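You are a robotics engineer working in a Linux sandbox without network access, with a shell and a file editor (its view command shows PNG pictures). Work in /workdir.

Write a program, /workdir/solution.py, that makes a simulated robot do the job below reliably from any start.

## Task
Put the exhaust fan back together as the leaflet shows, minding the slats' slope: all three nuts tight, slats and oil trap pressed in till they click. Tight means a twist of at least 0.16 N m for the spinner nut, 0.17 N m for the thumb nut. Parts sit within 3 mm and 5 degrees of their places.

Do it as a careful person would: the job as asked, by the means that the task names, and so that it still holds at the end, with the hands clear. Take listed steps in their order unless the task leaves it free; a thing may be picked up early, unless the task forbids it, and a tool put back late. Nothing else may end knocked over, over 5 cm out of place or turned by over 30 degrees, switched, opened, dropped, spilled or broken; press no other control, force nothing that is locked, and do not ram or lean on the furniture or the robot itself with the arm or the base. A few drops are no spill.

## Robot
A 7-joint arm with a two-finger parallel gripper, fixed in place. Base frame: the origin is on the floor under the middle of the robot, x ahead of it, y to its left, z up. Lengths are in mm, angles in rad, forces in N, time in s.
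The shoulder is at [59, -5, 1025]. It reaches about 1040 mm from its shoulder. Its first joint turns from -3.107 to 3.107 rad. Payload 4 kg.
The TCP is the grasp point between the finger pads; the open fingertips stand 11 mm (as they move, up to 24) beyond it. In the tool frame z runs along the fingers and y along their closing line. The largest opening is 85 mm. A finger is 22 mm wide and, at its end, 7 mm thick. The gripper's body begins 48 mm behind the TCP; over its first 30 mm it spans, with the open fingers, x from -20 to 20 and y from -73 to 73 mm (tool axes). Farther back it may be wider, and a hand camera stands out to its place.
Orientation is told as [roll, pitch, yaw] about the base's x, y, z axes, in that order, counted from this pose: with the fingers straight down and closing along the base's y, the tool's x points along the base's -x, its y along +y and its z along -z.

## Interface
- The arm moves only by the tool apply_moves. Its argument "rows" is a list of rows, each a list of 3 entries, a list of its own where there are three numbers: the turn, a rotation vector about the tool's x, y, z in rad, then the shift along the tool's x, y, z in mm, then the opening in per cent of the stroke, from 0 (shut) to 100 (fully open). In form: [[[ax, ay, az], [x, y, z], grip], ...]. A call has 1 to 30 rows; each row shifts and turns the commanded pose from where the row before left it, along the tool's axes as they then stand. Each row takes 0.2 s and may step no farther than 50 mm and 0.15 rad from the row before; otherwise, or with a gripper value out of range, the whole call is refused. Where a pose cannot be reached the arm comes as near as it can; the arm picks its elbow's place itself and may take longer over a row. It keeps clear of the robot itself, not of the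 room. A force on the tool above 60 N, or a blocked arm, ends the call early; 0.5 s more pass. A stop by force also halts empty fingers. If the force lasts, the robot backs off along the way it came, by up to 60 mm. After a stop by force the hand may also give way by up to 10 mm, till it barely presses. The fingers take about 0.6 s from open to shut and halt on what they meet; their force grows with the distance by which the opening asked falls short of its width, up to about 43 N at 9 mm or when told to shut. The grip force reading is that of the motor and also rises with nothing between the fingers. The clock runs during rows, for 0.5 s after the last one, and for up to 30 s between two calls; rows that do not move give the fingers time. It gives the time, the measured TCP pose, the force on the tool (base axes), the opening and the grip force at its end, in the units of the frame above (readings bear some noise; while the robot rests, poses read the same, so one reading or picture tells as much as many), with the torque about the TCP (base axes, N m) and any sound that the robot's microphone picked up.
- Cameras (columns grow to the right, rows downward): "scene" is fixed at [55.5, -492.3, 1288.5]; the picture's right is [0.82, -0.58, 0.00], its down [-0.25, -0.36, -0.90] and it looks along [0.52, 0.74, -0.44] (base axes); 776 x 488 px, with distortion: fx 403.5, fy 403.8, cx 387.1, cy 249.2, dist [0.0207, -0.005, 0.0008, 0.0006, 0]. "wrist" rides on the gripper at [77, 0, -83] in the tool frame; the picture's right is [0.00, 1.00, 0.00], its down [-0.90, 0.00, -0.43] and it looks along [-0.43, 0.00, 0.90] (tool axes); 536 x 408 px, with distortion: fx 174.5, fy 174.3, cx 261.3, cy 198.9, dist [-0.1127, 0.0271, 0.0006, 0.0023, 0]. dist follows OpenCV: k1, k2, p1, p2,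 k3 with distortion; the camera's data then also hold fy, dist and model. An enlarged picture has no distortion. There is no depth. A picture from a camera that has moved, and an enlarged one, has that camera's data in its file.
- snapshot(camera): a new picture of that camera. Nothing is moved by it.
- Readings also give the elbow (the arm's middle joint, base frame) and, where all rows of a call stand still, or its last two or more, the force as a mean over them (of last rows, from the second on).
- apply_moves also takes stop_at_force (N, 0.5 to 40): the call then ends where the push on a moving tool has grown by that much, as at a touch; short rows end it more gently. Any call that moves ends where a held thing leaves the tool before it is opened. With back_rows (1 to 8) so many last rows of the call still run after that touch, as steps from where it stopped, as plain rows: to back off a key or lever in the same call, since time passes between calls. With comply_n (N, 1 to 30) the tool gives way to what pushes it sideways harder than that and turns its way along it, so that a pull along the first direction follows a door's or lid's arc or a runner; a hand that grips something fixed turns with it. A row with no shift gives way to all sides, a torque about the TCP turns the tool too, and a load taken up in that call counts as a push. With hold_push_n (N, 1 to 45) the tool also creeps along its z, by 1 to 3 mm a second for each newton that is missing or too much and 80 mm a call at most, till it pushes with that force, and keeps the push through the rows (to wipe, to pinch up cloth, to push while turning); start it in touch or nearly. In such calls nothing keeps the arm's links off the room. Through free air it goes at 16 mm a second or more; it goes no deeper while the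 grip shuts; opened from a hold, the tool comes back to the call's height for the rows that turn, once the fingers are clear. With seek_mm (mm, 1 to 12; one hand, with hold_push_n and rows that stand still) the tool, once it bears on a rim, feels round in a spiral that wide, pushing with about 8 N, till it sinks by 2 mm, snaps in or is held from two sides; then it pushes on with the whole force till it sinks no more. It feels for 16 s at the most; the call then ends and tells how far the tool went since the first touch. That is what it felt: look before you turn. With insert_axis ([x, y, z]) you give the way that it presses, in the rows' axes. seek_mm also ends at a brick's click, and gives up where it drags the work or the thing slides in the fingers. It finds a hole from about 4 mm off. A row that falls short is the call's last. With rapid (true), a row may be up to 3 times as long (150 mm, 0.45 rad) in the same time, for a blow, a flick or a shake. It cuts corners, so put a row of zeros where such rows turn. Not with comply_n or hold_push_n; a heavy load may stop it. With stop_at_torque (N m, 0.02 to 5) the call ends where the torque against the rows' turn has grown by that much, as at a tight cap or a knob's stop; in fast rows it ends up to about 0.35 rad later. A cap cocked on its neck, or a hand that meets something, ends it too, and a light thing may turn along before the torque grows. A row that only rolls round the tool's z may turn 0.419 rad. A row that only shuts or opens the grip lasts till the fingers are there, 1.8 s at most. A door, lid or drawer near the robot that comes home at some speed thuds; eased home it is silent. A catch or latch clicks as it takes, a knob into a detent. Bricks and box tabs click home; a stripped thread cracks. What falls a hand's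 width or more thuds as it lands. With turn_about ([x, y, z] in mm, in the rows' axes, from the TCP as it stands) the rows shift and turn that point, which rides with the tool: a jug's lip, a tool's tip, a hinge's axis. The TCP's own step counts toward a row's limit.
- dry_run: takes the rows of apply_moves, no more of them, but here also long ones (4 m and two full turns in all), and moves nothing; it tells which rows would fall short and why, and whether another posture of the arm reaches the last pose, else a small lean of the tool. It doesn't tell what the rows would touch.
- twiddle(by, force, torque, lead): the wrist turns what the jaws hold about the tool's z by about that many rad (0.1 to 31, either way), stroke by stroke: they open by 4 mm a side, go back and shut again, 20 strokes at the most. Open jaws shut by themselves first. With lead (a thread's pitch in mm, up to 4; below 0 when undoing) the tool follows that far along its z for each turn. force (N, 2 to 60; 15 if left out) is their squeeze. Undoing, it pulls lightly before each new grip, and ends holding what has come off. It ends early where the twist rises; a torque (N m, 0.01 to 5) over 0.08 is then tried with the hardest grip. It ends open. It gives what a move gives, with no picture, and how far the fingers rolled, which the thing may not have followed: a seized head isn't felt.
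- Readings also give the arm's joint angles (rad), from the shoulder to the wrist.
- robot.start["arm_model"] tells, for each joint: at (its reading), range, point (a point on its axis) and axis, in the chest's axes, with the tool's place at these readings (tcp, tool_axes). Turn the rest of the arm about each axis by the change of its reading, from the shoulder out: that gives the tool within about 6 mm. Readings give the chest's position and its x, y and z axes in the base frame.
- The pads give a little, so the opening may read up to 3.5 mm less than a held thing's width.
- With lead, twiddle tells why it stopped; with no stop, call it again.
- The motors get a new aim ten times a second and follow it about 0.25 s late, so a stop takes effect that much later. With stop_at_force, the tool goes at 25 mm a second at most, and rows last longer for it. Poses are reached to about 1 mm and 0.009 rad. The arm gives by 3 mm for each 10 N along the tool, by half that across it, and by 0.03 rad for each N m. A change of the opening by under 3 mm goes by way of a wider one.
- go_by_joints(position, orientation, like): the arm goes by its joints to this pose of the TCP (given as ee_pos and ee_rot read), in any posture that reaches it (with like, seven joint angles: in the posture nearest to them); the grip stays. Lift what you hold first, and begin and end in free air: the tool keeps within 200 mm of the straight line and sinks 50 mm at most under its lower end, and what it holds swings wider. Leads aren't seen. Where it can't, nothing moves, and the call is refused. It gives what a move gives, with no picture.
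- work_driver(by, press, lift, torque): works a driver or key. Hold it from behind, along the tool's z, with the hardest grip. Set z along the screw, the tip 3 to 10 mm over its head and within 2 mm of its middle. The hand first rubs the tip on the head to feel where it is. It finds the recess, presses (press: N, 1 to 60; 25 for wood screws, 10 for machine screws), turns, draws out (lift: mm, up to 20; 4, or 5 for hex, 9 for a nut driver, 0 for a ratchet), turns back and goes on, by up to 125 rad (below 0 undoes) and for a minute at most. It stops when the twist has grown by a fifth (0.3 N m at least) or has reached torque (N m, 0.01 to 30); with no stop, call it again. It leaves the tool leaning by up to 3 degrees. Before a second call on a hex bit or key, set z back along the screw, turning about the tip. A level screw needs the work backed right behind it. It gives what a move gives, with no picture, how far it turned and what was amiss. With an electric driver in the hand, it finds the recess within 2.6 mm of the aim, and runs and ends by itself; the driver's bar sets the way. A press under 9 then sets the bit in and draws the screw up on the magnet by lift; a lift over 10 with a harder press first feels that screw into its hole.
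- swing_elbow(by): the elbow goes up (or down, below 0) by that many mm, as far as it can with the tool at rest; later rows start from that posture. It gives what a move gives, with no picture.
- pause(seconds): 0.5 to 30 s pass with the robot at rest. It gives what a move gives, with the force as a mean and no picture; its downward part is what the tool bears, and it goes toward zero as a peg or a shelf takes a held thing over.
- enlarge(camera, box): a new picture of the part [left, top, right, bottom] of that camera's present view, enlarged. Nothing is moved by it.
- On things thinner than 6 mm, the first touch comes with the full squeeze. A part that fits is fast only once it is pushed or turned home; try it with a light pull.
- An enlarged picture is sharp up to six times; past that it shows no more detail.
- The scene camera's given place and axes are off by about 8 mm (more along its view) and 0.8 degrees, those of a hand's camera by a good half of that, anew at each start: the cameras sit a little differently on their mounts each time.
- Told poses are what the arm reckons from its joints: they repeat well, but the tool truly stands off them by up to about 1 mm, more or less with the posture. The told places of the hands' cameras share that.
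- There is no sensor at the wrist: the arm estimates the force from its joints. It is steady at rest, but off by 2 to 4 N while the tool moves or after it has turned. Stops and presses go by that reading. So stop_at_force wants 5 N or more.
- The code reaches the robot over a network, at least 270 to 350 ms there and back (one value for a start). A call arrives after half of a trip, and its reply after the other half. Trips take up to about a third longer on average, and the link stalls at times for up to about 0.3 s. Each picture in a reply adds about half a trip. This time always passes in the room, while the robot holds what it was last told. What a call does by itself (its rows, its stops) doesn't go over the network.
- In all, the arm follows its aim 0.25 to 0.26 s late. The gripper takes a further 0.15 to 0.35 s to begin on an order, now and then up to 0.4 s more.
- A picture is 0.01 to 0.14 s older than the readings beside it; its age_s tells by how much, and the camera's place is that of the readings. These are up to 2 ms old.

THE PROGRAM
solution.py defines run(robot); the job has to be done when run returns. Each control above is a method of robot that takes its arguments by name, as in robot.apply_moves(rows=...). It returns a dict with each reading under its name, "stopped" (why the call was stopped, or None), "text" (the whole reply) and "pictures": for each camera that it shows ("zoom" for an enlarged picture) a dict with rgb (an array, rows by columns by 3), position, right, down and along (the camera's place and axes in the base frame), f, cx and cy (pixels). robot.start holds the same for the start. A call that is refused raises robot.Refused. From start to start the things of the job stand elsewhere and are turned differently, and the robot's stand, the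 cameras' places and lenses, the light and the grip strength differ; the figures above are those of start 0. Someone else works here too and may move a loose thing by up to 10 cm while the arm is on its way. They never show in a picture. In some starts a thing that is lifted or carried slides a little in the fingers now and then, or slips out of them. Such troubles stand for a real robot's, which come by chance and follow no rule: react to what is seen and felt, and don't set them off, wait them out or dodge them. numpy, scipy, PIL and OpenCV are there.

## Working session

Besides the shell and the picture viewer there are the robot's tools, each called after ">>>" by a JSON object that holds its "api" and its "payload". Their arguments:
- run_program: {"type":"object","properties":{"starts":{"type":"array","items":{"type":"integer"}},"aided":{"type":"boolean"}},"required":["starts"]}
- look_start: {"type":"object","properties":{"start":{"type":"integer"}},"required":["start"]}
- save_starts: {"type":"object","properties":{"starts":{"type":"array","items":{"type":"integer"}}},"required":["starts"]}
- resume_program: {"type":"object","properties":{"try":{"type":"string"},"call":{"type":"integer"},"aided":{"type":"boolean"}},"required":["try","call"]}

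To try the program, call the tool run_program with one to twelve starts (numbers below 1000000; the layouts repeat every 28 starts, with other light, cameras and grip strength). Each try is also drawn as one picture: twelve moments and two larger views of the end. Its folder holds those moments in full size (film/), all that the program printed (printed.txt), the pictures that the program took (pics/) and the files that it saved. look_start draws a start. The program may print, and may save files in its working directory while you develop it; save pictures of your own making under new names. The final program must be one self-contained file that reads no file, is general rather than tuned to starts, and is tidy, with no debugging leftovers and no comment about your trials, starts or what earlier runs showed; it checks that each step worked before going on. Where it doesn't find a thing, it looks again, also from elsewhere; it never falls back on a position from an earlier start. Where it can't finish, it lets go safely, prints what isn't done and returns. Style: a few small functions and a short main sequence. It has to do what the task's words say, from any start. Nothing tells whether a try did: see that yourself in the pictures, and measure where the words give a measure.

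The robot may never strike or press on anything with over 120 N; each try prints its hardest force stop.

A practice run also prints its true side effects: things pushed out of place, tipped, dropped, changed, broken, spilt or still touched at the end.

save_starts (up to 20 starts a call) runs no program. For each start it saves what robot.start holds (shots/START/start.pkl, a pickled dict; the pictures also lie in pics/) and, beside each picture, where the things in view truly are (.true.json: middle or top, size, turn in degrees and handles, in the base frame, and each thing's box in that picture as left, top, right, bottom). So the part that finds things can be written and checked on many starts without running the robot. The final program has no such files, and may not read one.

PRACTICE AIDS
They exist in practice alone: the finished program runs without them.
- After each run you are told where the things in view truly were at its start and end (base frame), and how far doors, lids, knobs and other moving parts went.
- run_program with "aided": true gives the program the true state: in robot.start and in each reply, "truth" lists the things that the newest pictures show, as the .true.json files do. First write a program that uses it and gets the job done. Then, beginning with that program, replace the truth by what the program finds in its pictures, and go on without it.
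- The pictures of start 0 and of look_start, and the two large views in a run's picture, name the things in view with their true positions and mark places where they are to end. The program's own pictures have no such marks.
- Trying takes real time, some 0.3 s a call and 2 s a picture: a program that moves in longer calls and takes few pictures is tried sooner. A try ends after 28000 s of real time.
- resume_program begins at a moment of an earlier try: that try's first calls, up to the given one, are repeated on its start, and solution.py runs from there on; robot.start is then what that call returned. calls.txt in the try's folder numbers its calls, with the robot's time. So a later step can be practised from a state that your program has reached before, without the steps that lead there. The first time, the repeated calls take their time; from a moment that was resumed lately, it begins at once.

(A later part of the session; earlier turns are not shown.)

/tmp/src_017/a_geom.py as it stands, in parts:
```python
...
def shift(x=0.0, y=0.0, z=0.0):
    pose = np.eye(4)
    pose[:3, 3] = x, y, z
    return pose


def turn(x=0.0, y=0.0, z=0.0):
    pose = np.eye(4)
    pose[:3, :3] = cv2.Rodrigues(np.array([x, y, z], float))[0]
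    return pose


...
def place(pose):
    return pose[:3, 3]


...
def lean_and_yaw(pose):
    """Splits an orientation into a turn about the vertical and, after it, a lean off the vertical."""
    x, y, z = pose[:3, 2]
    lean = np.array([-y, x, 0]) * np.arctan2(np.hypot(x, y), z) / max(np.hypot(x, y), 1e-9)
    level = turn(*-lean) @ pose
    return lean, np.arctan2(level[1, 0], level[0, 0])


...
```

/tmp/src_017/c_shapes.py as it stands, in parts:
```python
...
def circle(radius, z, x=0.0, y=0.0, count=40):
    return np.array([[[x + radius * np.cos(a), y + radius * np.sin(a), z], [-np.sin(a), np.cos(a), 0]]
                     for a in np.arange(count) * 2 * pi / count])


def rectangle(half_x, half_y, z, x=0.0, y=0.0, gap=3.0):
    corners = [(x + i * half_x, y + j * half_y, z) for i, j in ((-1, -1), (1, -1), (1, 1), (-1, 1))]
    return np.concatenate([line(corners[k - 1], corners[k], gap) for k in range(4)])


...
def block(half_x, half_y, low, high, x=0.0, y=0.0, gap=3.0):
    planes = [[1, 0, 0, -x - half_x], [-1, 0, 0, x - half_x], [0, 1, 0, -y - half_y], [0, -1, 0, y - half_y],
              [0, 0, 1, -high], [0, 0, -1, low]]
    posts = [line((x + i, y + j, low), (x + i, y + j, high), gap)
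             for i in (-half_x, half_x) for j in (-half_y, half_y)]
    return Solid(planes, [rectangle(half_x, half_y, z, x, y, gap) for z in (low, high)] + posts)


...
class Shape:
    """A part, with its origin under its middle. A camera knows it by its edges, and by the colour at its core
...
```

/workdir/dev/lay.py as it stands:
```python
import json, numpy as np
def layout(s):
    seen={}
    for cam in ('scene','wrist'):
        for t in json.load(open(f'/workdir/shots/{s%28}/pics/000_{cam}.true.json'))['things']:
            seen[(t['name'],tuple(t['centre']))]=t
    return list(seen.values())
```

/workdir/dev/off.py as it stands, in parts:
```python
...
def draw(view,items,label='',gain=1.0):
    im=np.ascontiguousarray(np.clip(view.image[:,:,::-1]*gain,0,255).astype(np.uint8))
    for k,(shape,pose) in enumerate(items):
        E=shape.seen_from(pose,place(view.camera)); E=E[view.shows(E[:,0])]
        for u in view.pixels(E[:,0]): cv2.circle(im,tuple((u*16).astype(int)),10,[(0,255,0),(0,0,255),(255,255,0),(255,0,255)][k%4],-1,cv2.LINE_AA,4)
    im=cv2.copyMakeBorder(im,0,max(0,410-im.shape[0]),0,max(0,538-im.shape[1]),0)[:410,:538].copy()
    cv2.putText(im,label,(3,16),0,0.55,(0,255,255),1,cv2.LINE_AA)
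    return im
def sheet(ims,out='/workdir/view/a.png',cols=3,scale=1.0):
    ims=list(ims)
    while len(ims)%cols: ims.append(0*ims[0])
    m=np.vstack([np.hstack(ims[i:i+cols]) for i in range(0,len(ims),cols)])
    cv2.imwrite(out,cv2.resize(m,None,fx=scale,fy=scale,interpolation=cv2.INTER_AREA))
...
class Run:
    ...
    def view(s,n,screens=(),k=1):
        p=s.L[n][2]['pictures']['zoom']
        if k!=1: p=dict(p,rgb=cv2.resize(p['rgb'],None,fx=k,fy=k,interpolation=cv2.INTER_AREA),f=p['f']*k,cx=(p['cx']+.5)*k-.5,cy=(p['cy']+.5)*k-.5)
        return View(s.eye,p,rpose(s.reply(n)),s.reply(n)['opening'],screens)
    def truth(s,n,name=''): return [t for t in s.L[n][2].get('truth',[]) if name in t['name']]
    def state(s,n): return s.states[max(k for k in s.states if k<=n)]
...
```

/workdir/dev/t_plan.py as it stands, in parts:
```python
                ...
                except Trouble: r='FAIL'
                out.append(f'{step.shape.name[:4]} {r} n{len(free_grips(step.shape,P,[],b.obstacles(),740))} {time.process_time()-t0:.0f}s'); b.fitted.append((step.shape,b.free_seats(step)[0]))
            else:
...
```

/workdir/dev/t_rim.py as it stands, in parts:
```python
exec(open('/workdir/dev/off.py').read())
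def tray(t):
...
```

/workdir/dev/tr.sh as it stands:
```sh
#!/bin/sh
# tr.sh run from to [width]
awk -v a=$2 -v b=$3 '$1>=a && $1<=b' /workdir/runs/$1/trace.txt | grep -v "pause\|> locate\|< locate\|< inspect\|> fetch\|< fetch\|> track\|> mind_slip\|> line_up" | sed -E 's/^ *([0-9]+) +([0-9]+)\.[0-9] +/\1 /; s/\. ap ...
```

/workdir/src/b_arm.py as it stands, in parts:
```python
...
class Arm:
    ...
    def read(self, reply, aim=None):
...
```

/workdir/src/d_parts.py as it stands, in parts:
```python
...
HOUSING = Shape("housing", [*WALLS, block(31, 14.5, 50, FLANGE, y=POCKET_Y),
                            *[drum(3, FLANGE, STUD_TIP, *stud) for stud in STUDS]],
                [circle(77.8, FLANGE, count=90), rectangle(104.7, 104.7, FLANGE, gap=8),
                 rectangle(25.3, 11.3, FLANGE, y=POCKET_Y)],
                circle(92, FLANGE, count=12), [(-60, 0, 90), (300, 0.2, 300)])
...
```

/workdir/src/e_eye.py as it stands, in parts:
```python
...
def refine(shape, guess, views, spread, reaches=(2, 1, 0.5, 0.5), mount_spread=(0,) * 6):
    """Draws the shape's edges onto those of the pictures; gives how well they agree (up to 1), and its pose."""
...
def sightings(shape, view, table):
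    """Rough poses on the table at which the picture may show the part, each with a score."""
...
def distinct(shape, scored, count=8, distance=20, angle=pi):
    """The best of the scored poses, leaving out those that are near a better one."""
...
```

>>> {"api": "run_program", "payload": {"starts": [28,30,35,39,40,42,45,47,51,52,53,55], "aided": true}}

```text
start 28: the program ran to its end; ended at 51 s after 22 calls; force stops 0; side effects: none; picture: runs/021_start28/film.png
truly, at the start (base frame, mm): fan housing middle [666.0, 169.0, 795.0], turned -98.0 degrees; shaft spacer middle [500.0, 616.0, 745.0], turned -166.0 degrees; fan rotor middle [748.0, -61.0, 757.0], turned -90.0 degrees; fibre washer middle [480.0, 522.0, 750.0], turned 142.0 degrees; louvre frame middle [682.0, 440.0, 752.0], turned -91.0 degrees; spinner nut middle [732.0, -268.0, 750.0], turned -45.0 degrees; thumb nut middle [468.0, 274.0, 747.0], turned -82.0 degrees; thumb nut middle [492.0, 90.0, 747.0], turned -78.0 degrees; louvre slat middle [550.0, -224.0, 761.0], turned -176.0 degrees; louvre slat middle [536.0, -100.0, 762.0], turned -90.0 degrees; louvre slat middle [573.0, -100.0, 762.0], turned -90.0 degrees; louvre slat middle [610.0, -100.0, 762.0], turned -90.0 degrees; louvre slat middle [647.0, -100.0, 762.0], turned -90.0 degrees; oil trap middle [800.0, -262.0, 762.0], turned -169.0 degrees
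truly, at the end (base frame, mm): fan housing middle [666.0, 169.0, 795.0], turned -98.0 degrees; shaft spacer middle [500.0, 616.0, 745.0], turned -166.0 degrees; fan rotor middle [748.0, -61.0, 757.0], turned -90.0 degrees; fibre washer middle [480.0, 522.0, 750.0], turned 142.0 degrees; louvre frame middle [682.0, 440.0, 752.0], turned -91.0 degrees; spinner nut middle [732.0, -268.0, 750.0], turned -45.0 degrees; thumb nut middle [468.0, 274.0, 747.0], turned -82.0 degrees; thumb nut middle [492.0, 90.0, 747.0], turned -78.0 degrees; louvre slat middle [550.0, -224.0, 761.0], turned -176.0 degrees; louvre slat middle [536.0, -100.0, 762.0], turned -90.0 degrees; louvre slat middle [573.0, -100.0, 762.0], turned -90.0 degrees; louvre slat middle [610.0, -100.0, 762.0], turned -90.0 degrees; louvre slat middle [647.0, -100.0, 762.0], turned -90.0 degrees; oil trap middle [800.0, -262.0, 762.0], turned -169.0 degrees; frame tray middle [637.0, 441.0, 746.0], turned -91.0 degrees
sim 51 real 84 cpu 2 calls 22

start 30: the program ran to its end; ended at 52 s after 23 calls; force stops 0; side effects: none; picture: runs/021_start30/film.png
truly, at the start (base frame, mm): fan housing middle [645.0, 254.0, 795.0], turned 91.0 degrees; shaft spacer middle [519.0, 743.0, 745.0], turned 166.0 degrees; fan rotor middle [702.0, 30.0, 757.0], turned -90.0 degrees; fibre washer middle [450.0, 371.0, 742.0], turned -152.0 degrees; louvre frame middle [646.0, 530.0, 752.0], turned -92.0 degrees; spinner nut middle [596.0, -161.0, 750.0], turned -58.0 degrees; thumb nut middle [429.0, 220.0, 747.0], turned -54.0 degrees; thumb nut middle [454.0, 303.0, 747.0], turned 94.0 degrees; louvre slat middle [416.0, 24.0, 760.0], turned 76.0 degrees; louvre slat middle [490.0,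 -10.0, 762.0], turned -90.0 degrees; louvre slat middle [527.0, -10.0, 762.0], turned -90.0 degrees; louvre slat middle [564.0, -10.0, 762.0], turned -90.0 degrees; louvre slat middle [601.0, -10.0, 762.0], turned -90.0 degrees; oil trap middle [694.0, -218.0, 762.0], turned 77.0 degrees; rotor tray middle [605.0, -10.0, 745.0], turned -90.0 degrees
truly, at the end (base frame, mm): fan housing middle [645.0, 254.0, 795.0], turned 91.0 degrees; shaft spacer middle [519.0, 743.0, 745.0], turned 166.0 degrees; fan rotor middle [702.0, 30.0, 757.0], turned -90.0 degrees; fibre washer middle [450.0, 371.0, 742.0], turned -152.0 degrees; louvre frame middle [646.0, 530.0, 752.0], turned -92.0 degrees; spinner nut middle [596.0, -161.0, 750.0], turned -58.0 degrees; thumb nut middle [429.0, 220.0, 747.0], turned -54.0 degrees; thumb nut middle [454.0, 303.0, 747.0], turned 94.0 degrees; louvre slat middle [416.0, 24.0, 760.0], turned 76.0 degrees; louvre slat middle [490.0, -10.0, 762.0], turned -90.0 degrees; louvre slat middle [527.0, -10.0, 762.0], turned -90.0 degrees; louvre slat middle [564.0, -10.0, 762.0], turned -90.0 degrees; louvre slat middle [601.0, -10.0, 762.0], turned -90.0 degrees; oil trap middle [694.0, -218.0, 762.0], turned 77.0 degrees; frame tray middle [601.0, 532.0, 746.0], turned -92.0 degrees
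sim 51 real 76 cpu 1 calls 23

start 35: the program ran to its end; ended at 52 s after 23 calls; force stops 0; side effects: none; picture: runs/021_start35/film.png
truly, at the start (base frame, mm): fan housing middle [630.0, 207.0, 795.0], turned -88.0 degrees; shaft spacer middle [453.0, 267.0, 745.0], turned 110.0 degrees; fan rotor middle [702.0, -20.0, 757.0], turned -90.0 degrees; fibre washer middle [607.0, 357.0, 750.0], turned 87.0 degrees; louvre frame middle [640.0, 490.0, 752.0], turned -90.0 degrees; spinner nut middle [745.0, -147.0, 754.0], turned 90.0 degrees; thumb nut middle [411.0, 408.0, 747.0], turned 10.0 degrees; thumb nut middle [435.0, 142.0, 747.0], turned 82.0 degrees; louvre slat middle [434.0, -102.0, 760.0], turned -106.0 degrees; louvre slat middle [623.0, -216.0, 758.0], turned 176.0 degrees; louvre slat middle [527.0, -60.0, 762.0], turned -90.0 degrees; louvre slat middle [564.0, -60.0, 762.0], turned -90.0 degrees; louvre slat middle [601.0, -60.0, 762.0], turned -90.0 degrees; oil trap middle [673.0, -147.0, 766.0], turned 0.0 degrees; frame tray middle [595.0, 490.0, 746.0], turned -90.0 degrees
truly, at the end (base frame, mm): fan housing middle [630.0, 207.0, 795.0], turned -88.0 degrees; shaft spacer middle [453.0, 267.0, 745.0], turned 110.0 degrees; fan rotor middle [702.0, -20.0, 757.0], turned -90.0 degrees; fibre washer middle [607.0, 357.0, 750.0], turned 87.0 degrees; louvre frame middle [640.0, 490.0, 752.0], turned -90.0 degrees; spinner nut middle [745.0, -147.0, 754.0], turned 90.0 degrees; thumb nut middle [411.0, 408.0, 747.0], turned 10.0 degrees; thumb nut middle [435.0, 142.0, 747.0], turned 82.0 degrees; louvre slat middle [434.0, -102.0, 760.0], turned -106.0 degrees; louvre slat middle [623.0, -216.0,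 758.0], turned 176.0 degrees; louvre slat middle [527.0, -60.0, 762.0], turned -90.0 degrees; louvre slat middle [564.0, -60.0, 762.0], turned -90.0 degrees; louvre slat middle [601.0, -60.0, 762.0], turned -90.0 degrees; oil trap middle [673.0, -147.0, 766.0], turned 0.0 degrees; frame tray middle [595.0, 490.0, 746.0], turned -90.0 degrees
sim 51 real 77 cpu 2 calls 23

start 39: the program ran to its end; ended at 49 s after 22 calls; force stops 0; side effects: none; picture: runs/021_start39/film.png
truly, at the start (base frame, mm): fan housing middle [555.0, 169.0, 795.0], turned -77.0 degrees; shaft spacer middle [392.0, 381.0, 745.0], turned 103.0 degrees; fan rotor middle [702.0, -70.0, 757.0], turned -90.0 degrees; fibre washer middle [596.0, 638.0, 742.0], turned -91.0 degrees; louvre frame middle [640.0, 440.0, 752.0], turned -90.0 degrees; spinner nut middle [683.0, -190.0, 754.0], turned -98.0 degrees; thumb nut middle [397.0, 567.0, 747.0], turned -173.0 degrees; thumb nut middle [742.0, 198.0, 747.0], turned 139.0 degrees; louvre slat middle [453.0, -110.0, 762.0], turned -90.0 degrees; louvre slat middle [490.0, -110.0, 762.0], turned -90.0 degrees; louvre slat middle [527.0, -110.0, 762.0], turned -90.0 degrees; louvre slat middle [564.0, -110.0, 762.0], turned -90.0 degrees; louvre slat middle [601.0, -110.0, 762.0], turned -90.0 degrees; oil trap middle [752.0, -280.0, 762.0], turned -61.0 degrees
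truly, at the end (base frame, mm): fan housing middle [555.0, 169.0, 795.0], turned -77.0 degrees; shaft spacer middle [392.0, 381.0, 745.0], turned 103.0 degrees; fan rotor middle [702.0, -70.0, 757.0], turned -90.0 degrees; fibre washer middle [596.0, 638.0, 742.0], turned -91.0 degrees; louvre frame middle [640.0, 440.0, 752.0], turned -90.0 degrees; spinner nut middle [683.0, -190.0, 754.0], turned -98.0 degrees; thumb nut middle [397.0, 567.0, 747.0], turned -173.0 degrees; thumb nut middle [742.0, 198.0, 747.0], turned 139.0 degrees; louvre slat middle [453.0, -110.0, 762.0], turned -90.0 degrees; louvre slat middle [490.0, -110.0, 762.0], turned -90.0 degrees; louvre slat middle [527.0, -110.0, 762.0], turned -90.0 degrees; louvre slat middle [564.0, -110.0, 762.0], turned -90.0 degrees; louvre slat middle [601.0, -110.0, 762.0], turned -90.0 degrees; oil trap middle [752.0, -280.0, 762.0], turned -61.0 degrees; frame tray middle [595.0, 440.0, 746.0], turned -90.0 degrees
sim 49 real 77 cpu 2 calls 22

start 40: the program ran to its end; ended at 51 s after 23 calls; force stops 0; side effects: none; picture: runs/021_start40/film.png
truly, at the start (base frame, mm): fan housing middle [657.0, 109.0, 795.0], turned -90.0 degrees; shaft spacer middle [499.0, 145.0, 745.0], turned -73.0 degrees; fan rotor middle [756.0, -126.0, 757.0], turned -90.0 degrees; fibre washer middle [599.0, 258.0, 751.0], turned -112.0 degrees; louvre frame middle [690.0, 390.0, 752.0], turned -90.0 degrees; spinner nut middle [731.0, -238.0, 754.0], turned 50.0 degrees; thumb nut middle [463.0, 525.0, 747.0], turned 153.0 degrees; thumb nut middle [446.0, 416.0, 747.0], turned -1.0 degrees; louvre slat middle [507.0, -164.0, 762.0], turned -90.0 degrees; louvre slat middle [544.0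, -164.0, 762.0], turned -90.0 degrees; louvre slat middle [581.0, -164.0, 762.0], turned -90.0 degrees; louvre slat middle [618.0, -164.0, 762.0], turned -90.0 degrees; louvre slat middle [655.0, -165.0, 762.0], turned -90.0 degrees; oil trap middle [809.0, -331.0, 762.0], turned 172.0 degrees; rotor tray middle [659.0, -165.0, 745.0], turned -90.0 degrees
truly, at the end (base frame, mm): fan housing middle [657.0, 109.0, 795.0], turned -90.0 degrees; shaft spacer middle [499.0, 145.0, 745.0], turned -73.0 degrees; fan rotor middle [756.0, -126.0, 757.0], turned -90.0 degrees; fibre washer middle [599.0, 258.0, 751.0], turned -112.0 degrees; louvre frame middle [690.0, 390.0, 752.0], turned -90.0 degrees; spinner nut middle [731.0, -238.0, 754.0], turned 50.0 degrees; thumb nut middle [463.0, 525.0, 747.0], turned 153.0 degrees; thumb nut middle [446.0, 416.0, 747.0], turned -1.0 degrees; louvre slat middle [507.0, -164.0, 762.0], turned -90.0 degrees; louvre slat middle [544.0, -164.0, 762.0], turned -90.0 degrees; louvre slat middle [581.0, -164.0, 762.0], turned -90.0 degrees; louvre slat middle [618.0, -164.0, 762.0], turned -90.0 degrees; louvre slat middle [655.0, -165.0, 762.0], turned -90.0 degrees; oil trap middle [809.0, -331.0, 762.0], turned 172.0 degrees; frame tray middle [645.0, 390.0, 746.0], turned -90.0 degrees
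sim 50 real 78 cpu 2 calls 23

start 42: the program ran to its end; ended at 52 s after 23 calls; force stops 0; side effects: none; picture: runs/021_start42/film.png
truly, at the start (base frame, mm): fan housing middle [719.0, 72.0, 795.0], turned -81.0 degrees; shaft spacer middle [511.0, 365.0, 745.0], turned 72.0 degrees; fan rotor middle [802.0, -170.0, 757.0], turned -90.0 degrees; fibre washer middle [569.0, 497.0, 742.0], turned 78.0 degrees; louvre frame middle [747.0, 355.0, 752.0], turned -89.0 degrees; spinner nut middle [845.0, -361.0, 750.0], turned 159.0 degrees; thumb nut middle [554.0, 124.0, 747.0], turned 99.0 degrees; thumb nut middle [523.0, 63.0, 747.0], turned 156.0 degrees; louvre slat middle [553.0, -210.0, 762.0], turned -90.0 degrees; louvre slat middle [590.0, -210.0, 762.0], turned -90.0 degrees; louvre slat middle [627.0, -229.0, 762.0], turned -89.0 degrees; louvre slat middle [664.0, -210.0, 762.0], turned -90.0 degrees; louvre slat middle [701.0, -210.0, 762.0], turned -90.0 degrees; oil trap middle [781.0, -375.0, 762.0], turned 35.0 degrees; frame tray middle [702.0, 354.0, 746.0], turned -89.0 degrees
truly, at the end (base frame, mm): fan housing middle [719.0, 72.0, 795.0], turned -81.0 degrees; shaft spacer middle [511.0, 365.0, 745.0], turned 72.0 degrees; fan rotor middle [802.0, -170.0, 757.0], turned -90.0 degrees; fibre washer middle [569.0, 497.0, 742.0], turned 78.0 degrees; louvre frame middle [747.0, 355.0, 752.0], turned -89.0 degrees; spinner nut middle [845.0, -361.0, 750.0], turned 159.0 degrees; thumb nut middle [554.0, 124.0, 747.0], turned 99.0 degrees; thumb nut middle [523.0, 63.0, 747.0], turned 156.0 degrees; louvre slat middle [553.0, -210.0, 762.0], turned -90.0 degrees; louvre slat middle [590.0, -210.0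, 762.0], turned -90.0 degrees; louvre slat middle [627.0, -229.0, 762.0], turned -89.0 degrees; louvre slat middle [664.0, -210.0, 762.0], turned -90.0 degrees; louvre slat middle [701.0, -210.0, 762.0], turned -90.0 degrees; oil trap middle [781.0, -375.0, 762.0], turned 35.0 degrees; frame tray middle [702.0, 354.0, 746.0], turned -89.0 degrees
sim 51 real 83 cpu 2 calls 23

start 45: the program ran to its end; ended at 51 s after 22 calls; force stops 0; side effects: none; picture: runs/021_start45/film.png
truly, at the start (base frame, mm): fan housing middle [517.0, 367.0, 795.0], turned -46.0 degrees; shaft spacer middle [207.0, 478.0, 749.0], turned 137.0 degrees; fan rotor middle [723.0, 269.0, 757.0], turned -45.0 degrees; fibre washer middle [95.0, 691.0, 742.0], turned 129.0 degrees; louvre frame middle [327.0, 580.0, 752.0], turned -46.0 degrees; spinner nut middle [633.0, -5.0, 754.0], turned 159.0 degrees; thumb nut middle [313.0, 318.0, 747.0], turned 90.0 degrees; thumb nut middle [188.0, 676.0, 747.0], turned -134.0 degrees; louvre slat middle [397.0, 191.0, 758.0], turned 124.0 degrees; louvre slat middle [601.0, 92.0, 762.0], turned -45.0 degrees; louvre slat middle [627.0, 118.0, 762.0], turned -45.0 degrees; louvre slat middle [653.0, 144.0, 762.0], turned -45.0 degrees; louvre slat middle [680.0, 170.0, 762.0], turned -45.0 degrees; oil trap middle [874.0, 147.0, 762.0], turned 67.0 degrees; frame tray middle [295.0, 549.0, 746.0], turned -46.0 degrees
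truly, at the end (base frame, mm): fan housing middle [517.0, 367.0, 795.0], turned -46.0 degrees; shaft spacer middle [207.0, 478.0, 749.0], turned 137.0 degrees; fan rotor middle [723.0, 269.0, 757.0], turned -45.0 degrees; fibre washer middle [95.0, 691.0, 742.0], turned 129.0 degrees; louvre frame middle [327.0, 580.0, 752.0], turned -46.0 degrees; spinner nut middle [633.0, -5.0, 754.0], turned 159.0 degrees; thumb nut middle [313.0, 318.0, 747.0], turned 90.0 degrees; thumb nut middle [188.0, 676.0, 747.0], turned -134.0 degrees; louvre slat middle [397.0, 191.0, 758.0], turned 124.0 degrees; louvre slat middle [601.0, 92.0, 762.0], turned -45.0 degrees; louvre slat middle [627.0, 118.0, 762.0], turned -45.0 degrees; louvre slat middle [653.0, 144.0, 762.0], turned -45.0 degrees; louvre slat middle [680.0, 170.0, 762.0], turned -45.0 degrees; oil trap middle [874.0, 147.0, 762.0], turned 67.0 degrees; frame tray middle [295.0, 549.0, 746.0], turned -46.0 degrees
sim 50 real 80 cpu 1 calls 22

start 47: the program ran to its end; ended at 51 s after 22 calls; force stops 0; side effects: none; picture: runs/021_start47/film.png
truly, at the start (base frame, mm): fan housing middle [710.0, 183.0, 795.0], turned -91.0 degrees; shaft spacer middle [513.0, 414.0, 745.0], turned -77.0 degrees; fan rotor middle [811.0, -82.0, 757.0], turned -92.0 degrees; fibre washer middle [496.0, 567.0, 742.0], turned 84.0 degrees; louvre frame middle [744.0, 441.0, 752.0], turned -92.0 degrees; spinner nut middle [888.0, -305.0, 750.0], turned 106.0 degrees; thumb nut middle [526.0, 162.0, 747.0], turned -116.0 degrees; thumb nut middle [761.0, 675.0, 747.0], turned 53.0 degrees; louvre slat middle [561.0, -111.0, 762.0], turned -92.0 degrees; louvre slat middle [598.0, -113.0, 762.0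], turned -92.0 degrees; louvre slat middle [635.0, -114.0, 762.0], turned -92.0 degrees; louvre slat middle [671.0, -116.0, 762.0], turned -92.0 degrees; louvre slat middle [708.0, -118.0, 762.0], turned -92.0 degrees; oil trap middle [748.0, -219.0, 766.0], turned 104.0 degrees
truly, at the end (base frame, mm): fan housing middle [710.0, 183.0, 795.0], turned -91.0 degrees; shaft spacer middle [513.0, 414.0, 745.0], turned -77.0 degrees; fan rotor middle [811.0, -82.0, 757.0], turned -92.0 degrees; fibre washer middle [496.0, 567.0, 742.0], turned 84.0 degrees; louvre frame middle [744.0, 441.0, 752.0], turned -92.0 degrees; spinner nut middle [888.0, -305.0, 750.0], turned 106.0 degrees; thumb nut middle [526.0, 162.0, 747.0], turned -116.0 degrees; thumb nut middle [761.0, 675.0, 747.0], turned 53.0 degrees; louvre slat middle [561.0, -111.0, 762.0], turned -92.0 degrees; louvre slat middle [598.0, -113.0, 762.0], turned -92.0 degrees; louvre slat middle [635.0, -114.0, 762.0], turned -92.0 degrees; louvre slat middle [671.0, -116.0, 762.0], turned -92.0 degrees; louvre slat middle [708.0, -118.0, 762.0], turned -92.0 degrees; oil trap middle [748.0, -219.0, 766.0], turned 104.0 degrees; frame tray middle [699.0, 443.0, 746.0], turned -92.0 degrees
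sim 50 real 75 cpu 2 calls 22

start 51: the program ran to its end; ended at 51 s after 22 calls; force stops 0; side effects: none; picture: runs/021_start51/film.png
truly, at the start (base frame, mm): fan housing middle [558.0, 152.0, 795.0], turned -94.0 degrees; shaft spacer middle [451.0, 666.0, 745.0], turned 90.0 degrees; fan rotor middle [652.0, -70.0, 757.0], turned -90.0 degrees; fibre washer middle [448.0, 301.0, 748.0], turned -137.0 degrees; louvre frame middle [590.0, 440.0, 752.0], turned -90.0 degrees; spinner nut middle [558.0, -261.0, 750.0], turned -80.0 degrees; thumb nut middle [414.0, 620.0, 747.0], turned 8.0 degrees; thumb nut middle [391.0, 268.0, 747.0], turned -120.0 degrees; louvre slat middle [374.0, 46.0, 758.0], turned -101.0 degrees; louvre slat middle [440.0, -110.0, 762.0], turned -90.0 degrees; louvre slat middle [477.0, -110.0, 762.0], turned -90.0 degrees; louvre slat middle [514.0, -110.0, 762.0], turned -90.0 degrees; louvre slat middle [379.0, -182.0, 760.0], turned -98.0 degrees; oil trap middle [695.0, -281.0, 762.0], turned -1.0 degrees; rotor tray middle [555.0, -110.0, 745.0], turned -90.0 degrees
truly, at the end (base frame, mm): fan housing middle [558.0, 152.0, 795.0], turned -94.0 degrees; shaft spacer middle [451.0, 666.0, 745.0], turned 90.0 degrees; fan rotor middle [652.0, -70.0, 757.0], turned -90.0 degrees; fibre washer middle [448.0, 301.0, 748.0], turned -137.0 degrees; louvre frame middle [590.0, 440.0, 752.0], turned -90.0 degrees; spinner nut middle [558.0, -261.0, 750.0], turned -80.0 degrees; thumb nut middle [414.0, 620.0, 747.0], turned 8.0 degrees; thumb nut middle [391.0, 268.0, 747.0], turned -120.0 degrees; louvre slat middle [374.0, 46.0, 758.0], turned -101.0 degrees; louvre slat middle [440.0, -110.0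, 762.0], turned -90.0 degrees; louvre slat middle [477.0, -110.0, 762.0], turned -90.0 degrees; louvre slat middle [514.0, -110.0, 762.0], turned -90.0 degrees; louvre slat middle [379.0, -182.0, 760.0], turned -98.0 degrees; oil trap middle [695.0, -281.0, 762.0], turned -1.0 degrees; frame tray middle [545.0, 440.0, 746.0], turned -90.0 degrees
sim 50 real 78 cpu 2 calls 22

start 52: the program ran to its end; ended at 51 s after 22 calls; force stops 0; side effects: none; picture: runs/021_start52/film.png
truly, at the start (base frame, mm): fan housing middle [570.0, 132.0, 795.0], turned -90.0 degrees; shaft spacer middle [423.0, 584.0, 745.0], turned 167.0 degrees; fan rotor middle [652.0, -118.0, 757.0], turned -91.0 degrees; fibre washer middle [504.0, 555.0, 742.0], turned -79.0 degrees; louvre frame middle [590.0, 390.0, 752.0], turned -90.0 degrees; spinner nut middle [695.0, -245.0, 754.0], turned 89.0 degrees; thumb nut middle [373.0, 220.0, 747.0], turned 148.0 degrees; thumb nut middle [363.0, 544.0, 747.0], turned 68.0 degrees; louvre slat middle [383.0, -100.0, 759.0], turned -105.0 degrees; louvre slat middle [440.0, -156.0, 762.0], turned -91.0 degrees; louvre slat middle [482.0, -213.0, 757.0], turned 91.0 degrees; louvre slat middle [635.0, -352.0, 758.0], turned -18.0 degrees; louvre slat middle [551.0, -157.0, 762.0], turned -91.0 degrees; oil trap middle [623.0, -244.0, 766.0], turned -1.0 degrees; frame tray middle [545.0, 390.0, 746.0], turned -90.0 degrees
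truly, at the end (base frame, mm): fan housing middle [570.0, 132.0, 795.0], turned -90.0 degrees; shaft spacer middle [423.0, 584.0, 745.0], turned 167.0 degrees; fan rotor middle [652.0, -118.0, 757.0], turned -91.0 degrees; fibre washer middle [504.0, 555.0, 742.0], turned -79.0 degrees; louvre frame middle [590.0, 390.0, 752.0], turned -90.0 degrees; spinner nut middle [695.0, -245.0, 754.0], turned 89.0 degrees; thumb nut middle [373.0, 220.0, 747.0], turned 148.0 degrees; thumb nut middle [363.0, 544.0, 747.0], turned 68.0 degrees; louvre slat middle [383.0, -100.0, 759.0], turned -105.0 degrees; louvre slat middle [440.0, -156.0, 762.0], turned -91.0 degrees; louvre slat middle [482.0, -213.0, 757.0], turned 91.0 degrees; louvre slat middle [635.0, -352.0, 758.0], turned -18.0 degrees; louvre slat middle [551.0, -157.0, 762.0], turned -91.0 degrees; oil trap middle [623.0, -244.0, 766.0], turned -1.0 degrees; frame tray middle [545.0, 390.0, 746.0], turned -90.0 degrees
sim 51 real 79 cpu 2 calls 22

start 53: the program ran to its end; ended at 52 s after 23 calls; force stops 0; side effects: none; picture: runs/021_start53/film.png
truly, at the start (base frame, mm): fan housing middle [697.0, 96.0, 795.0], turned -90.0 degrees; shaft spacer middle [496.0, 94.0, 745.0], turned 162.0 degrees; fan rotor middle [764.0, -127.0, 757.0], turned -90.0 degrees; fibre washer middle [522.0, 532.0, 751.0], turned 48.0 degrees; louvre frame middle [696.0, 419.0, 752.0], turned -83.0 degrees; spinner nut middle [624.0, -341.0, 750.0], turned -93.0 degrees; thumb nut middle [658.0, 246.0, 747.0], turned -13.0 degrees; thumb nut middle [544.0, 146.0, 747.0], turned 151.0 degrees; louvre slat middle [515.0, -167.0, 762.0], turned -90.0 degrees; louvre slat middle [460.0, -139.0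, 758.0], turned -85.0 degrees; louvre slat middle [589.0, -167.0, 762.0], turned -90.0 degrees; louvre slat middle [626.0, -167.0, 762.0], turned -90.0 degrees; louvre slat middle [663.0, -167.0, 762.0], turned -90.0 degrees; oil trap middle [771.0, -358.0, 762.0], turned 123.0 degrees
truly, at the end (base frame, mm): fan housing middle [697.0, 96.0, 795.0], turned -90.0 degrees; shaft spacer middle [496.0, 94.0, 745.0], turned 162.0 degrees; fan rotor middle [764.0, -127.0, 757.0], turned -90.0 degrees; fibre washer middle [522.0, 532.0, 751.0], turned 48.0 degrees; louvre frame middle [696.0, 419.0, 752.0], turned -83.0 degrees; spinner nut middle [624.0, -341.0, 750.0], turned -93.0 degrees; thumb nut middle [658.0, 246.0, 747.0], turned -13.0 degrees; thumb nut middle [544.0, 146.0, 747.0], turned 151.0 degrees; louvre slat middle [515.0, -167.0, 762.0], turned -90.0 degrees; louvre slat middle [460.0, -139.0, 758.0], turned -85.0 degrees; louvre slat middle [589.0, -167.0, 762.0], turned -90.0 degrees; louvre slat middle [626.0, -167.0, 762.0], turned -90.0 degrees; louvre slat middle [663.0, -167.0, 762.0], turned -90.0 degrees; oil trap middle [771.0, -358.0, 762.0], turned 123.0 degrees; frame tray middle [651.0, 413.0, 746.0], turned -83.0 degrees
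sim 52 real 77 cpu 2 calls 23

start 55: the program ran to its end; ended at 83 s after 36 calls; force stops 0; side effects: none; picture: runs/021_start55/film.png
truly, at the start (base frame, mm): fan housing middle [585.0, 369.0, 795.0], turned -44.0 degrees; shaft spacer middle [149.0, 506.0, 745.0], turned 112.0 degrees; fan rotor middle [793.0, 269.0, 757.0], turned -45.0 degrees; fibre washer middle [335.0, 280.0, 742.0], turned 168.0 degrees; louvre frame middle [385.0, 594.0, 752.0], turned -38.0 degrees; spinner nut middle [869.0, 70.0, 750.0], turned 160.0 degrees; thumb nut middle [242.0, 675.0, 747.0], turned 135.0 degrees; thumb nut middle [268.0, 362.0, 747.0], turned -69.0 degrees; louvre slat middle [646.0, 66.0, 762.0], turned -45.0 degrees; louvre slat middle [672.0, 92.0, 762.0], turned -45.0 degrees; louvre slat middle [636.0, -4.0, 758.0], turned -43.0 degrees; louvre slat middle [724.0, 144.0, 762.0], turned -45.0 degrees; louvre slat middle [750.0, 170.0, 762.0], turned -45.0 degrees; oil trap middle [944.0, 122.0, 762.0], turned -4.0 degrees
truly, at the end (base frame, mm): fan housing middle [585.0, 369.0, 795.0], turned -44.0 degrees; shaft spacer middle [149.0, 506.0, 745.0], turned 112.0 degrees; fan rotor middle [793.0, 269.0, 757.0], turned -45.0 degrees; fibre washer middle [335.0, 280.0, 742.0], turned 168.0 degrees; louvre frame middle [385.0, 594.0, 752.0], turned -38.0 degrees; spinner nut middle [869.0, 70.0, 750.0], turned 160.0 degrees; thumb nut middle [242.0, 675.0, 747.0], turned 135.0 degrees; thumb nut middle [268.0, 362.0, 747.0], turned -69.0 degrees; louvre slat middle [646.0, 66.0, 762.0], turned -45.0 degrees; louvre slat middle [672.0, 92.0, 762.0], turned -45.0 degrees; louvre slat middle [636.0, -4.0, 758.0],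 turned -43.0 degrees; louvre slat middle [724.0, 144.0, 762.0], turned -45.0 degrees; louvre slat middle [750.0, 170.0, 762.0], turned -45.0 degrees; oil trap middle [944.0, 122.0, 762.0], turned -4.0 degrees; frame tray middle [363.0, 556.0, 746.0], turned -44.0 degrees
sim 83 real 135 cpu 2 calls 36
```

```bash
cd /workdir && cat >> src/d_parts.py <<'E'


def tray(half_x, half_y):
    """A tray; only its rim is taken for solid."""
    rim = [block(*size, 0, RIM, *(side * np.array(middle)), gap=4) for side in (-1, 1) for size, middle in
           (((1.5, half_y), (half_x - 1.5, 0)), ((half_x, 1.5), (0, half_y - 1.5)))]
    return Shape("tray", rim, [rectangle(half_x, half_y, RIM - 1, gap=8)],
                 circle(0, FLOOR, half_x - 10, half_y - 10, count=1), [(-60, 0, 30), (300, 0.3, 300)])


FLOOR, RIM = 3.5, 11.5
TRAYS = [tray(130, 170), tray(130, 180)]
E
cat > dev/t_tray.py <<'E'
exec(open('/workdir/dev/off.py').read())
ims=[]
for s in sys.argv[1:]:
    R=Run('021_start'+s); st=R.state(99); fan=st['fan']; table=fan[2,3]; t0=time.process_time()
    ns=[n for n,l in enumerate(R.L) if l[0]=='enlarge'][-4:]; out=[]
    for pair in (ns[:2],ns[2:]):
        views=[R.view(n,[(HOUSING,fan)]) for n in pair]
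        rough=distinct(TRAYS[0],[p for v in views for p in sightings(TRAYS[0],v,table)],count=4,distance=10,angle=0.1)
        fits=sorted([(*refine(sh,g,views,[10,10,0.1,0,0,0.05],(10,8,5,3,2,1)),sh) for _,g in rough for sh in TRAYS],key=lambda f:-f[0])
        if not fits: out.append('none'); ims.append(draw(views[0],[])); continue
        sc,P,sh=fits[0]; tr=[t for n in range(len(R.L)) for t in R.truth(n,'tray') if norm(t['centre'][:2]-P[:2,3])<100][:1]
        other=max([f[0] for f in fits if f[2] is not sh or norm(place(f[1])-place(P))>3])
        out.append(f"{rough[0][0]:.2f} {sc:.2f}/{other:.2f} #{TRAYS.index(sh)} "+(f"{(P[:2,3]-tr[0]['centre'][:2]).round(1)} {(np.degrees(lean_and_yaw(P)[1])-tr[0]['yaw']+90)%180-90:.1f}" if tr else str(P[:2,3].round(1))))
        ims.append(draw(views[0],[(sh,P)],s))
    print(s,f'{table:.1f}',' | '.join(out),f'{time.process_time()-t0:.0f}s',flush=True)
sheet(ims[:6])
E
python3 dev/t_tray.py 28 30 35 39 40 42 45 47 51 52 53 55; sh dev/tr.sh 021_start55 0 30 110 | grep -v " \. "
```

```text
28 740.6 0.89 0.84/0.84 #0 [ 6.8 -3. ] 1.7 | 0.89 0.71/0.60 #0 [-0.8  1.2] -0.3 11s
0 > find_housing 
14 ~ housing [v4 v6 v8 v10 v12 v14] 0.20 [ 2.12 -2.74 -4.27] [ 0. 0. -1.84]
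14 ~ housing [v4 v6 v8 v10 v12 v14] 0.22 [ 0.05 -0.21 0.72] [ 0. 0. -0.29]
28 ~ housing [v18 v20 v22 v24 v26 v28] 0.98 [-1.19 0.37 -1.96] [ 0. -0. -0.2]
28 ~ housing [v18 v20 v22 v24 v26 v28] 0.98 [-0.01 -0.01 0.01] [-0. -0. -0.]Traceback (most recent call last):
  File "/workdir/dev/t_tray.py", line 4, in <module>
    R=Run('021_start'+s); st=R.state(99); fan=st['fan']; table=fan[2,3]; t0=time.process_time()
  File "<string>", line 64, in __init__
TypeError: 'list' object is not callable
```

View /workdir/view/a.png

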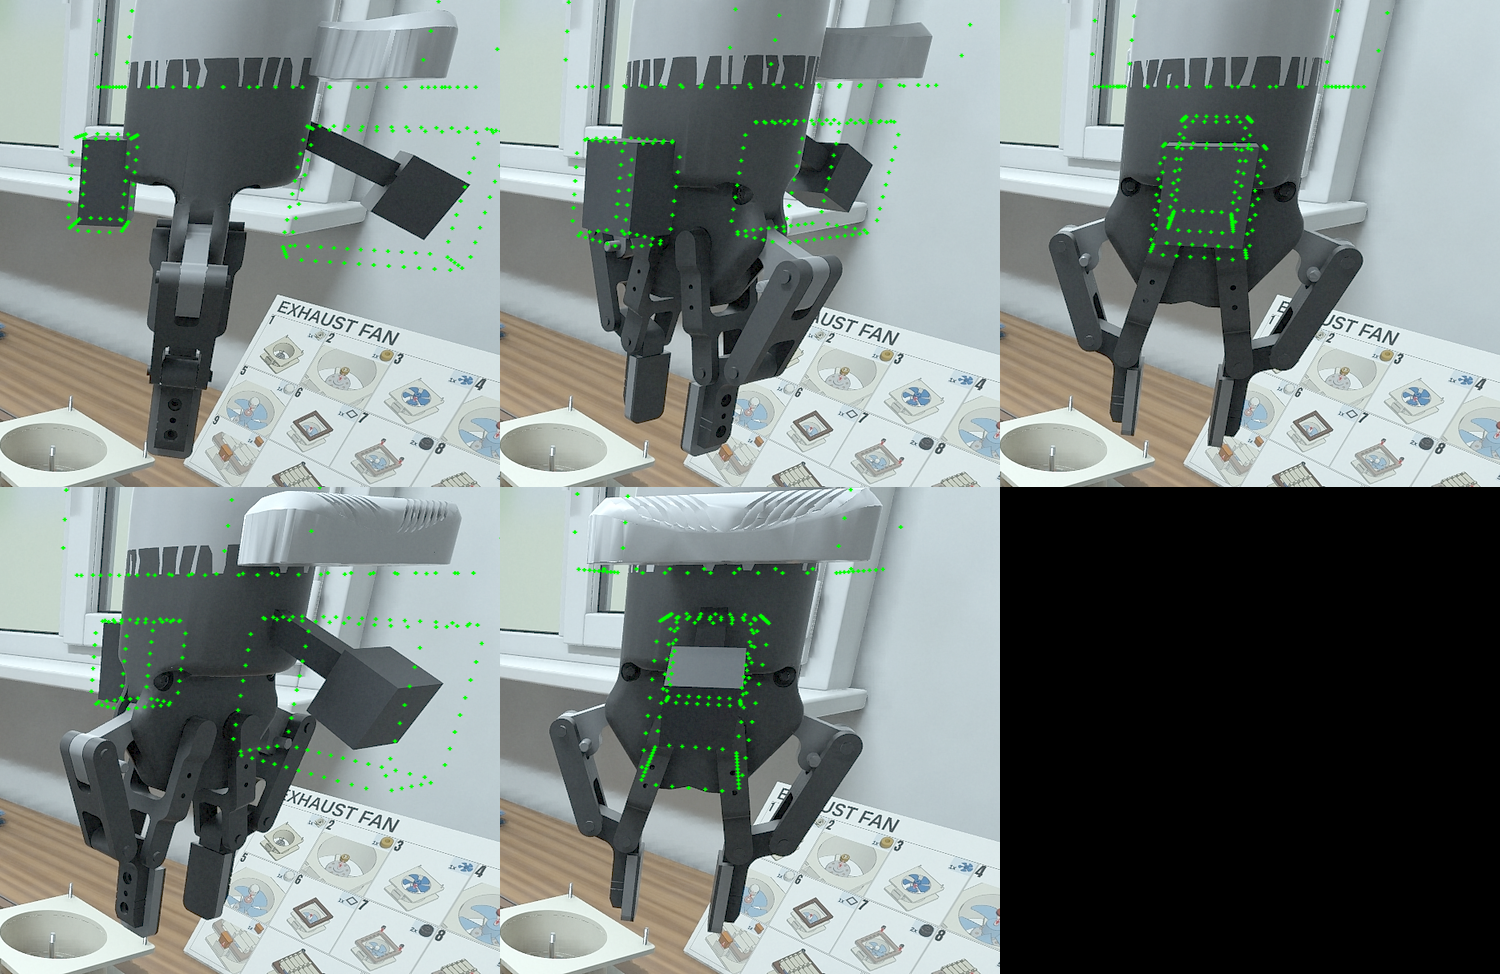

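```bash
cd /workdir && sed -i 's/fits=sorted/ff=sorted/; s/if not fits/if not ff/; s/=fits\[0\]/=ff[0]/; s/for f in fits if/for f in ff if/' dev/t_tray.py && python3 dev/t_tray.py 28 30 35 45 52 55 && echo ok
```

```text
28 740.6 0.89 0.84/0.84 #0 [ 6.8 -3. ] 1.7 | 0.89 0.71/0.60 #0 [-0.8  1.2] -0.3 11s
30 741.0 0.92 0.89/0.87 #1 [1.8 4.1] -0.2 | 0.87 0.75/0.74 #0 [-36.1  50.3] 89.3 12s
35 740.7 0.93 0.75/0.74 #0 [ 3.8 -6.9] -0.0 | 0.89 0.75/0.74 #0 [-0.5 -0.5] 0.2 12s
45 740.7 0.90 0.87/0.81 #0 [1.4 3.3] -0.3 | 0.88 0.73/0.63 #0 [-1.3  0.5] -0.3 11s
52 740.6 0.85 0.75/0.73 #0 [4.5 7.4] 0.5 | 0.90 0.71/0.70 #0 [ 8.7 -0.1] -0.1 10s
55 740.7 0.92 0.75/0.72 #0 [-0.4  0.5] -0.0 | 0.90 0.90/0.76 #1 [-7.3 -7.6] -0.1 12s
ok
```

View /workdir/view/a.png

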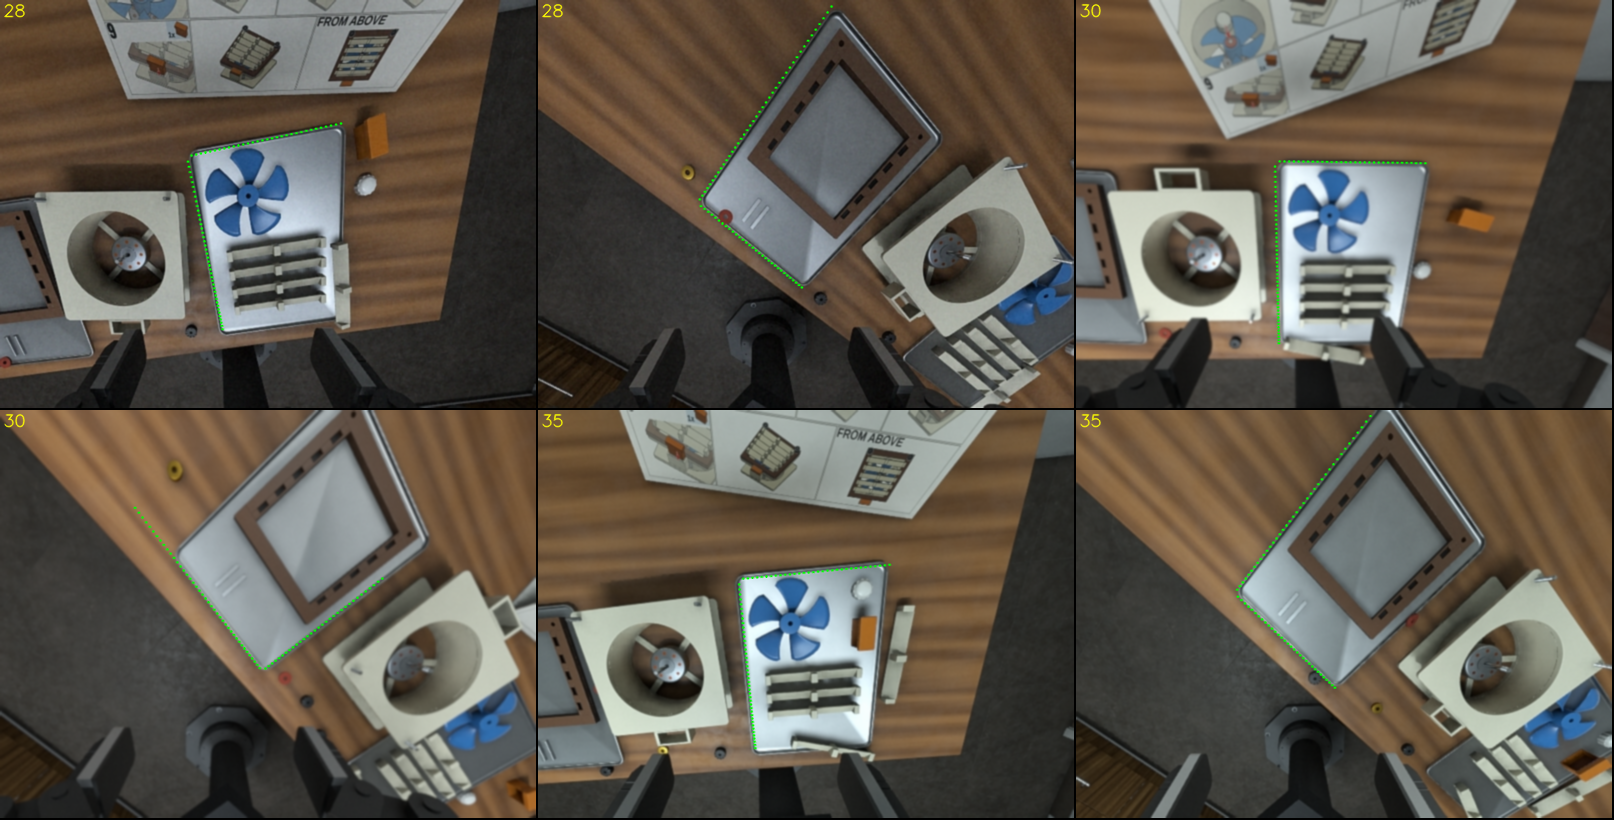

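```bash
cd /workdir && sed -i 's/rectangle(half_x, half_y, RIM - 1, gap=8)/rectangle(half_x, half_y, RIM, gap=8)/' src/d_parts.py && (python3 dev/t_tray.py 45 47 51 52 53 55 > /tmp/o1 & python3 dev/t_tray.py 28 30 35 39 40 42; wait; cat /tmp/o1)
cat > /tmp/a.py <<'E'
exec(open('/workdir/dev/off.py').read())
ims=[]
for run,n in (('019_start14',122),('019_start14',126),('019_start12',95),('019_start7',131),('019_start7',135),('019_start16',177)):
    R=Run(run); v=R.view(n); c=place(R.L[n][2]['pictures']['zoom'] and v.tool)
    t=min((t for k in range(n+1) for t in R.truth(k,'tray')),key=lambda t:norm(t['centre']-c))
    P=shift(*t['centre'][:2],740)@turn(z=np.radians(t['yaw'])); ims.append(draw(v,[(TRAYS[int('rotor' in t['name'])],P)],run))
sheet(ims)
E
python3 /tmp/a.py
```

```text
28 740.6 0.79 0.79/0.72 #0 [ 4.2 -8.1] -0.1 | 0.76 0.83/0.65 #0 [-1.8  0.5] -0.6 11s
30 741.0 0.78 0.84/0.75 #0 [5.9 1.6] -0.3 | 0.74 0.91/0.72 #0 [1.3 0.7] -0.6 12s
35 740.7 0.85 0.89/0.87 #0 [3.6 1.1] 0.0 | 0.81 0.86/0.75 #0 [-0.6  0.2] 0.1 12s
39 740.7 0.80 0.83/0.71 #0 [1.4 1. ] 0.1 | 0.66 0.85/0.71 #0 [-1.1  0.2] 0.1 12s
40 740.9 0.85 0.90/0.83 #0 [2.  0.7] -0.4 | 0.79 0.86/0.68 #0 [-1.3 -0.6] -0.0 12s
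42 740.5 0.85 0.74/0.70 #0 [ 2.6 -7.6] 0.1 | 0.85 0.87/0.72 #0 [-0.9 -0.2] -0.3 12s
45 740.7 0.84 0.90/0.88 #0 [1.4 2.7] -0.0 | 0.80 0.88/0.72 #0 [-1.   0.8] -0.3 11s
47 739.9 0.81 0.84/0.84 #0 [4.4 2. ] -0.2 | 0.83 0.90/0.71 #0 [-0.6  1. ] 0.7 11s
51 741.0 0.85 0.90/0.88 #0 [3.  1.3] 0.1 | 0.78 0.88/0.76 #0 [-1.8 -0.8] 0.3 12s
52 740.6 0.75 0.81/0.75 #0 [4.  0.7] 0.2 | 0.80 0.84/0.78 #0 [-1.1  0. ] -0.0 10s
53 740.3 0.84 0.89/0.88 #0 [ 4.1 -0.3] -0.0 | 0.80 0.79/0.64 #0 [ 1.1 -0.2] -0.4 10s
55 740.7 0.87 0.92/0.83 #0 [0.5 1.5] -0.0 | 0.81 0.87/0.71 #0 [0.1 0.3] -0.0 12s
```

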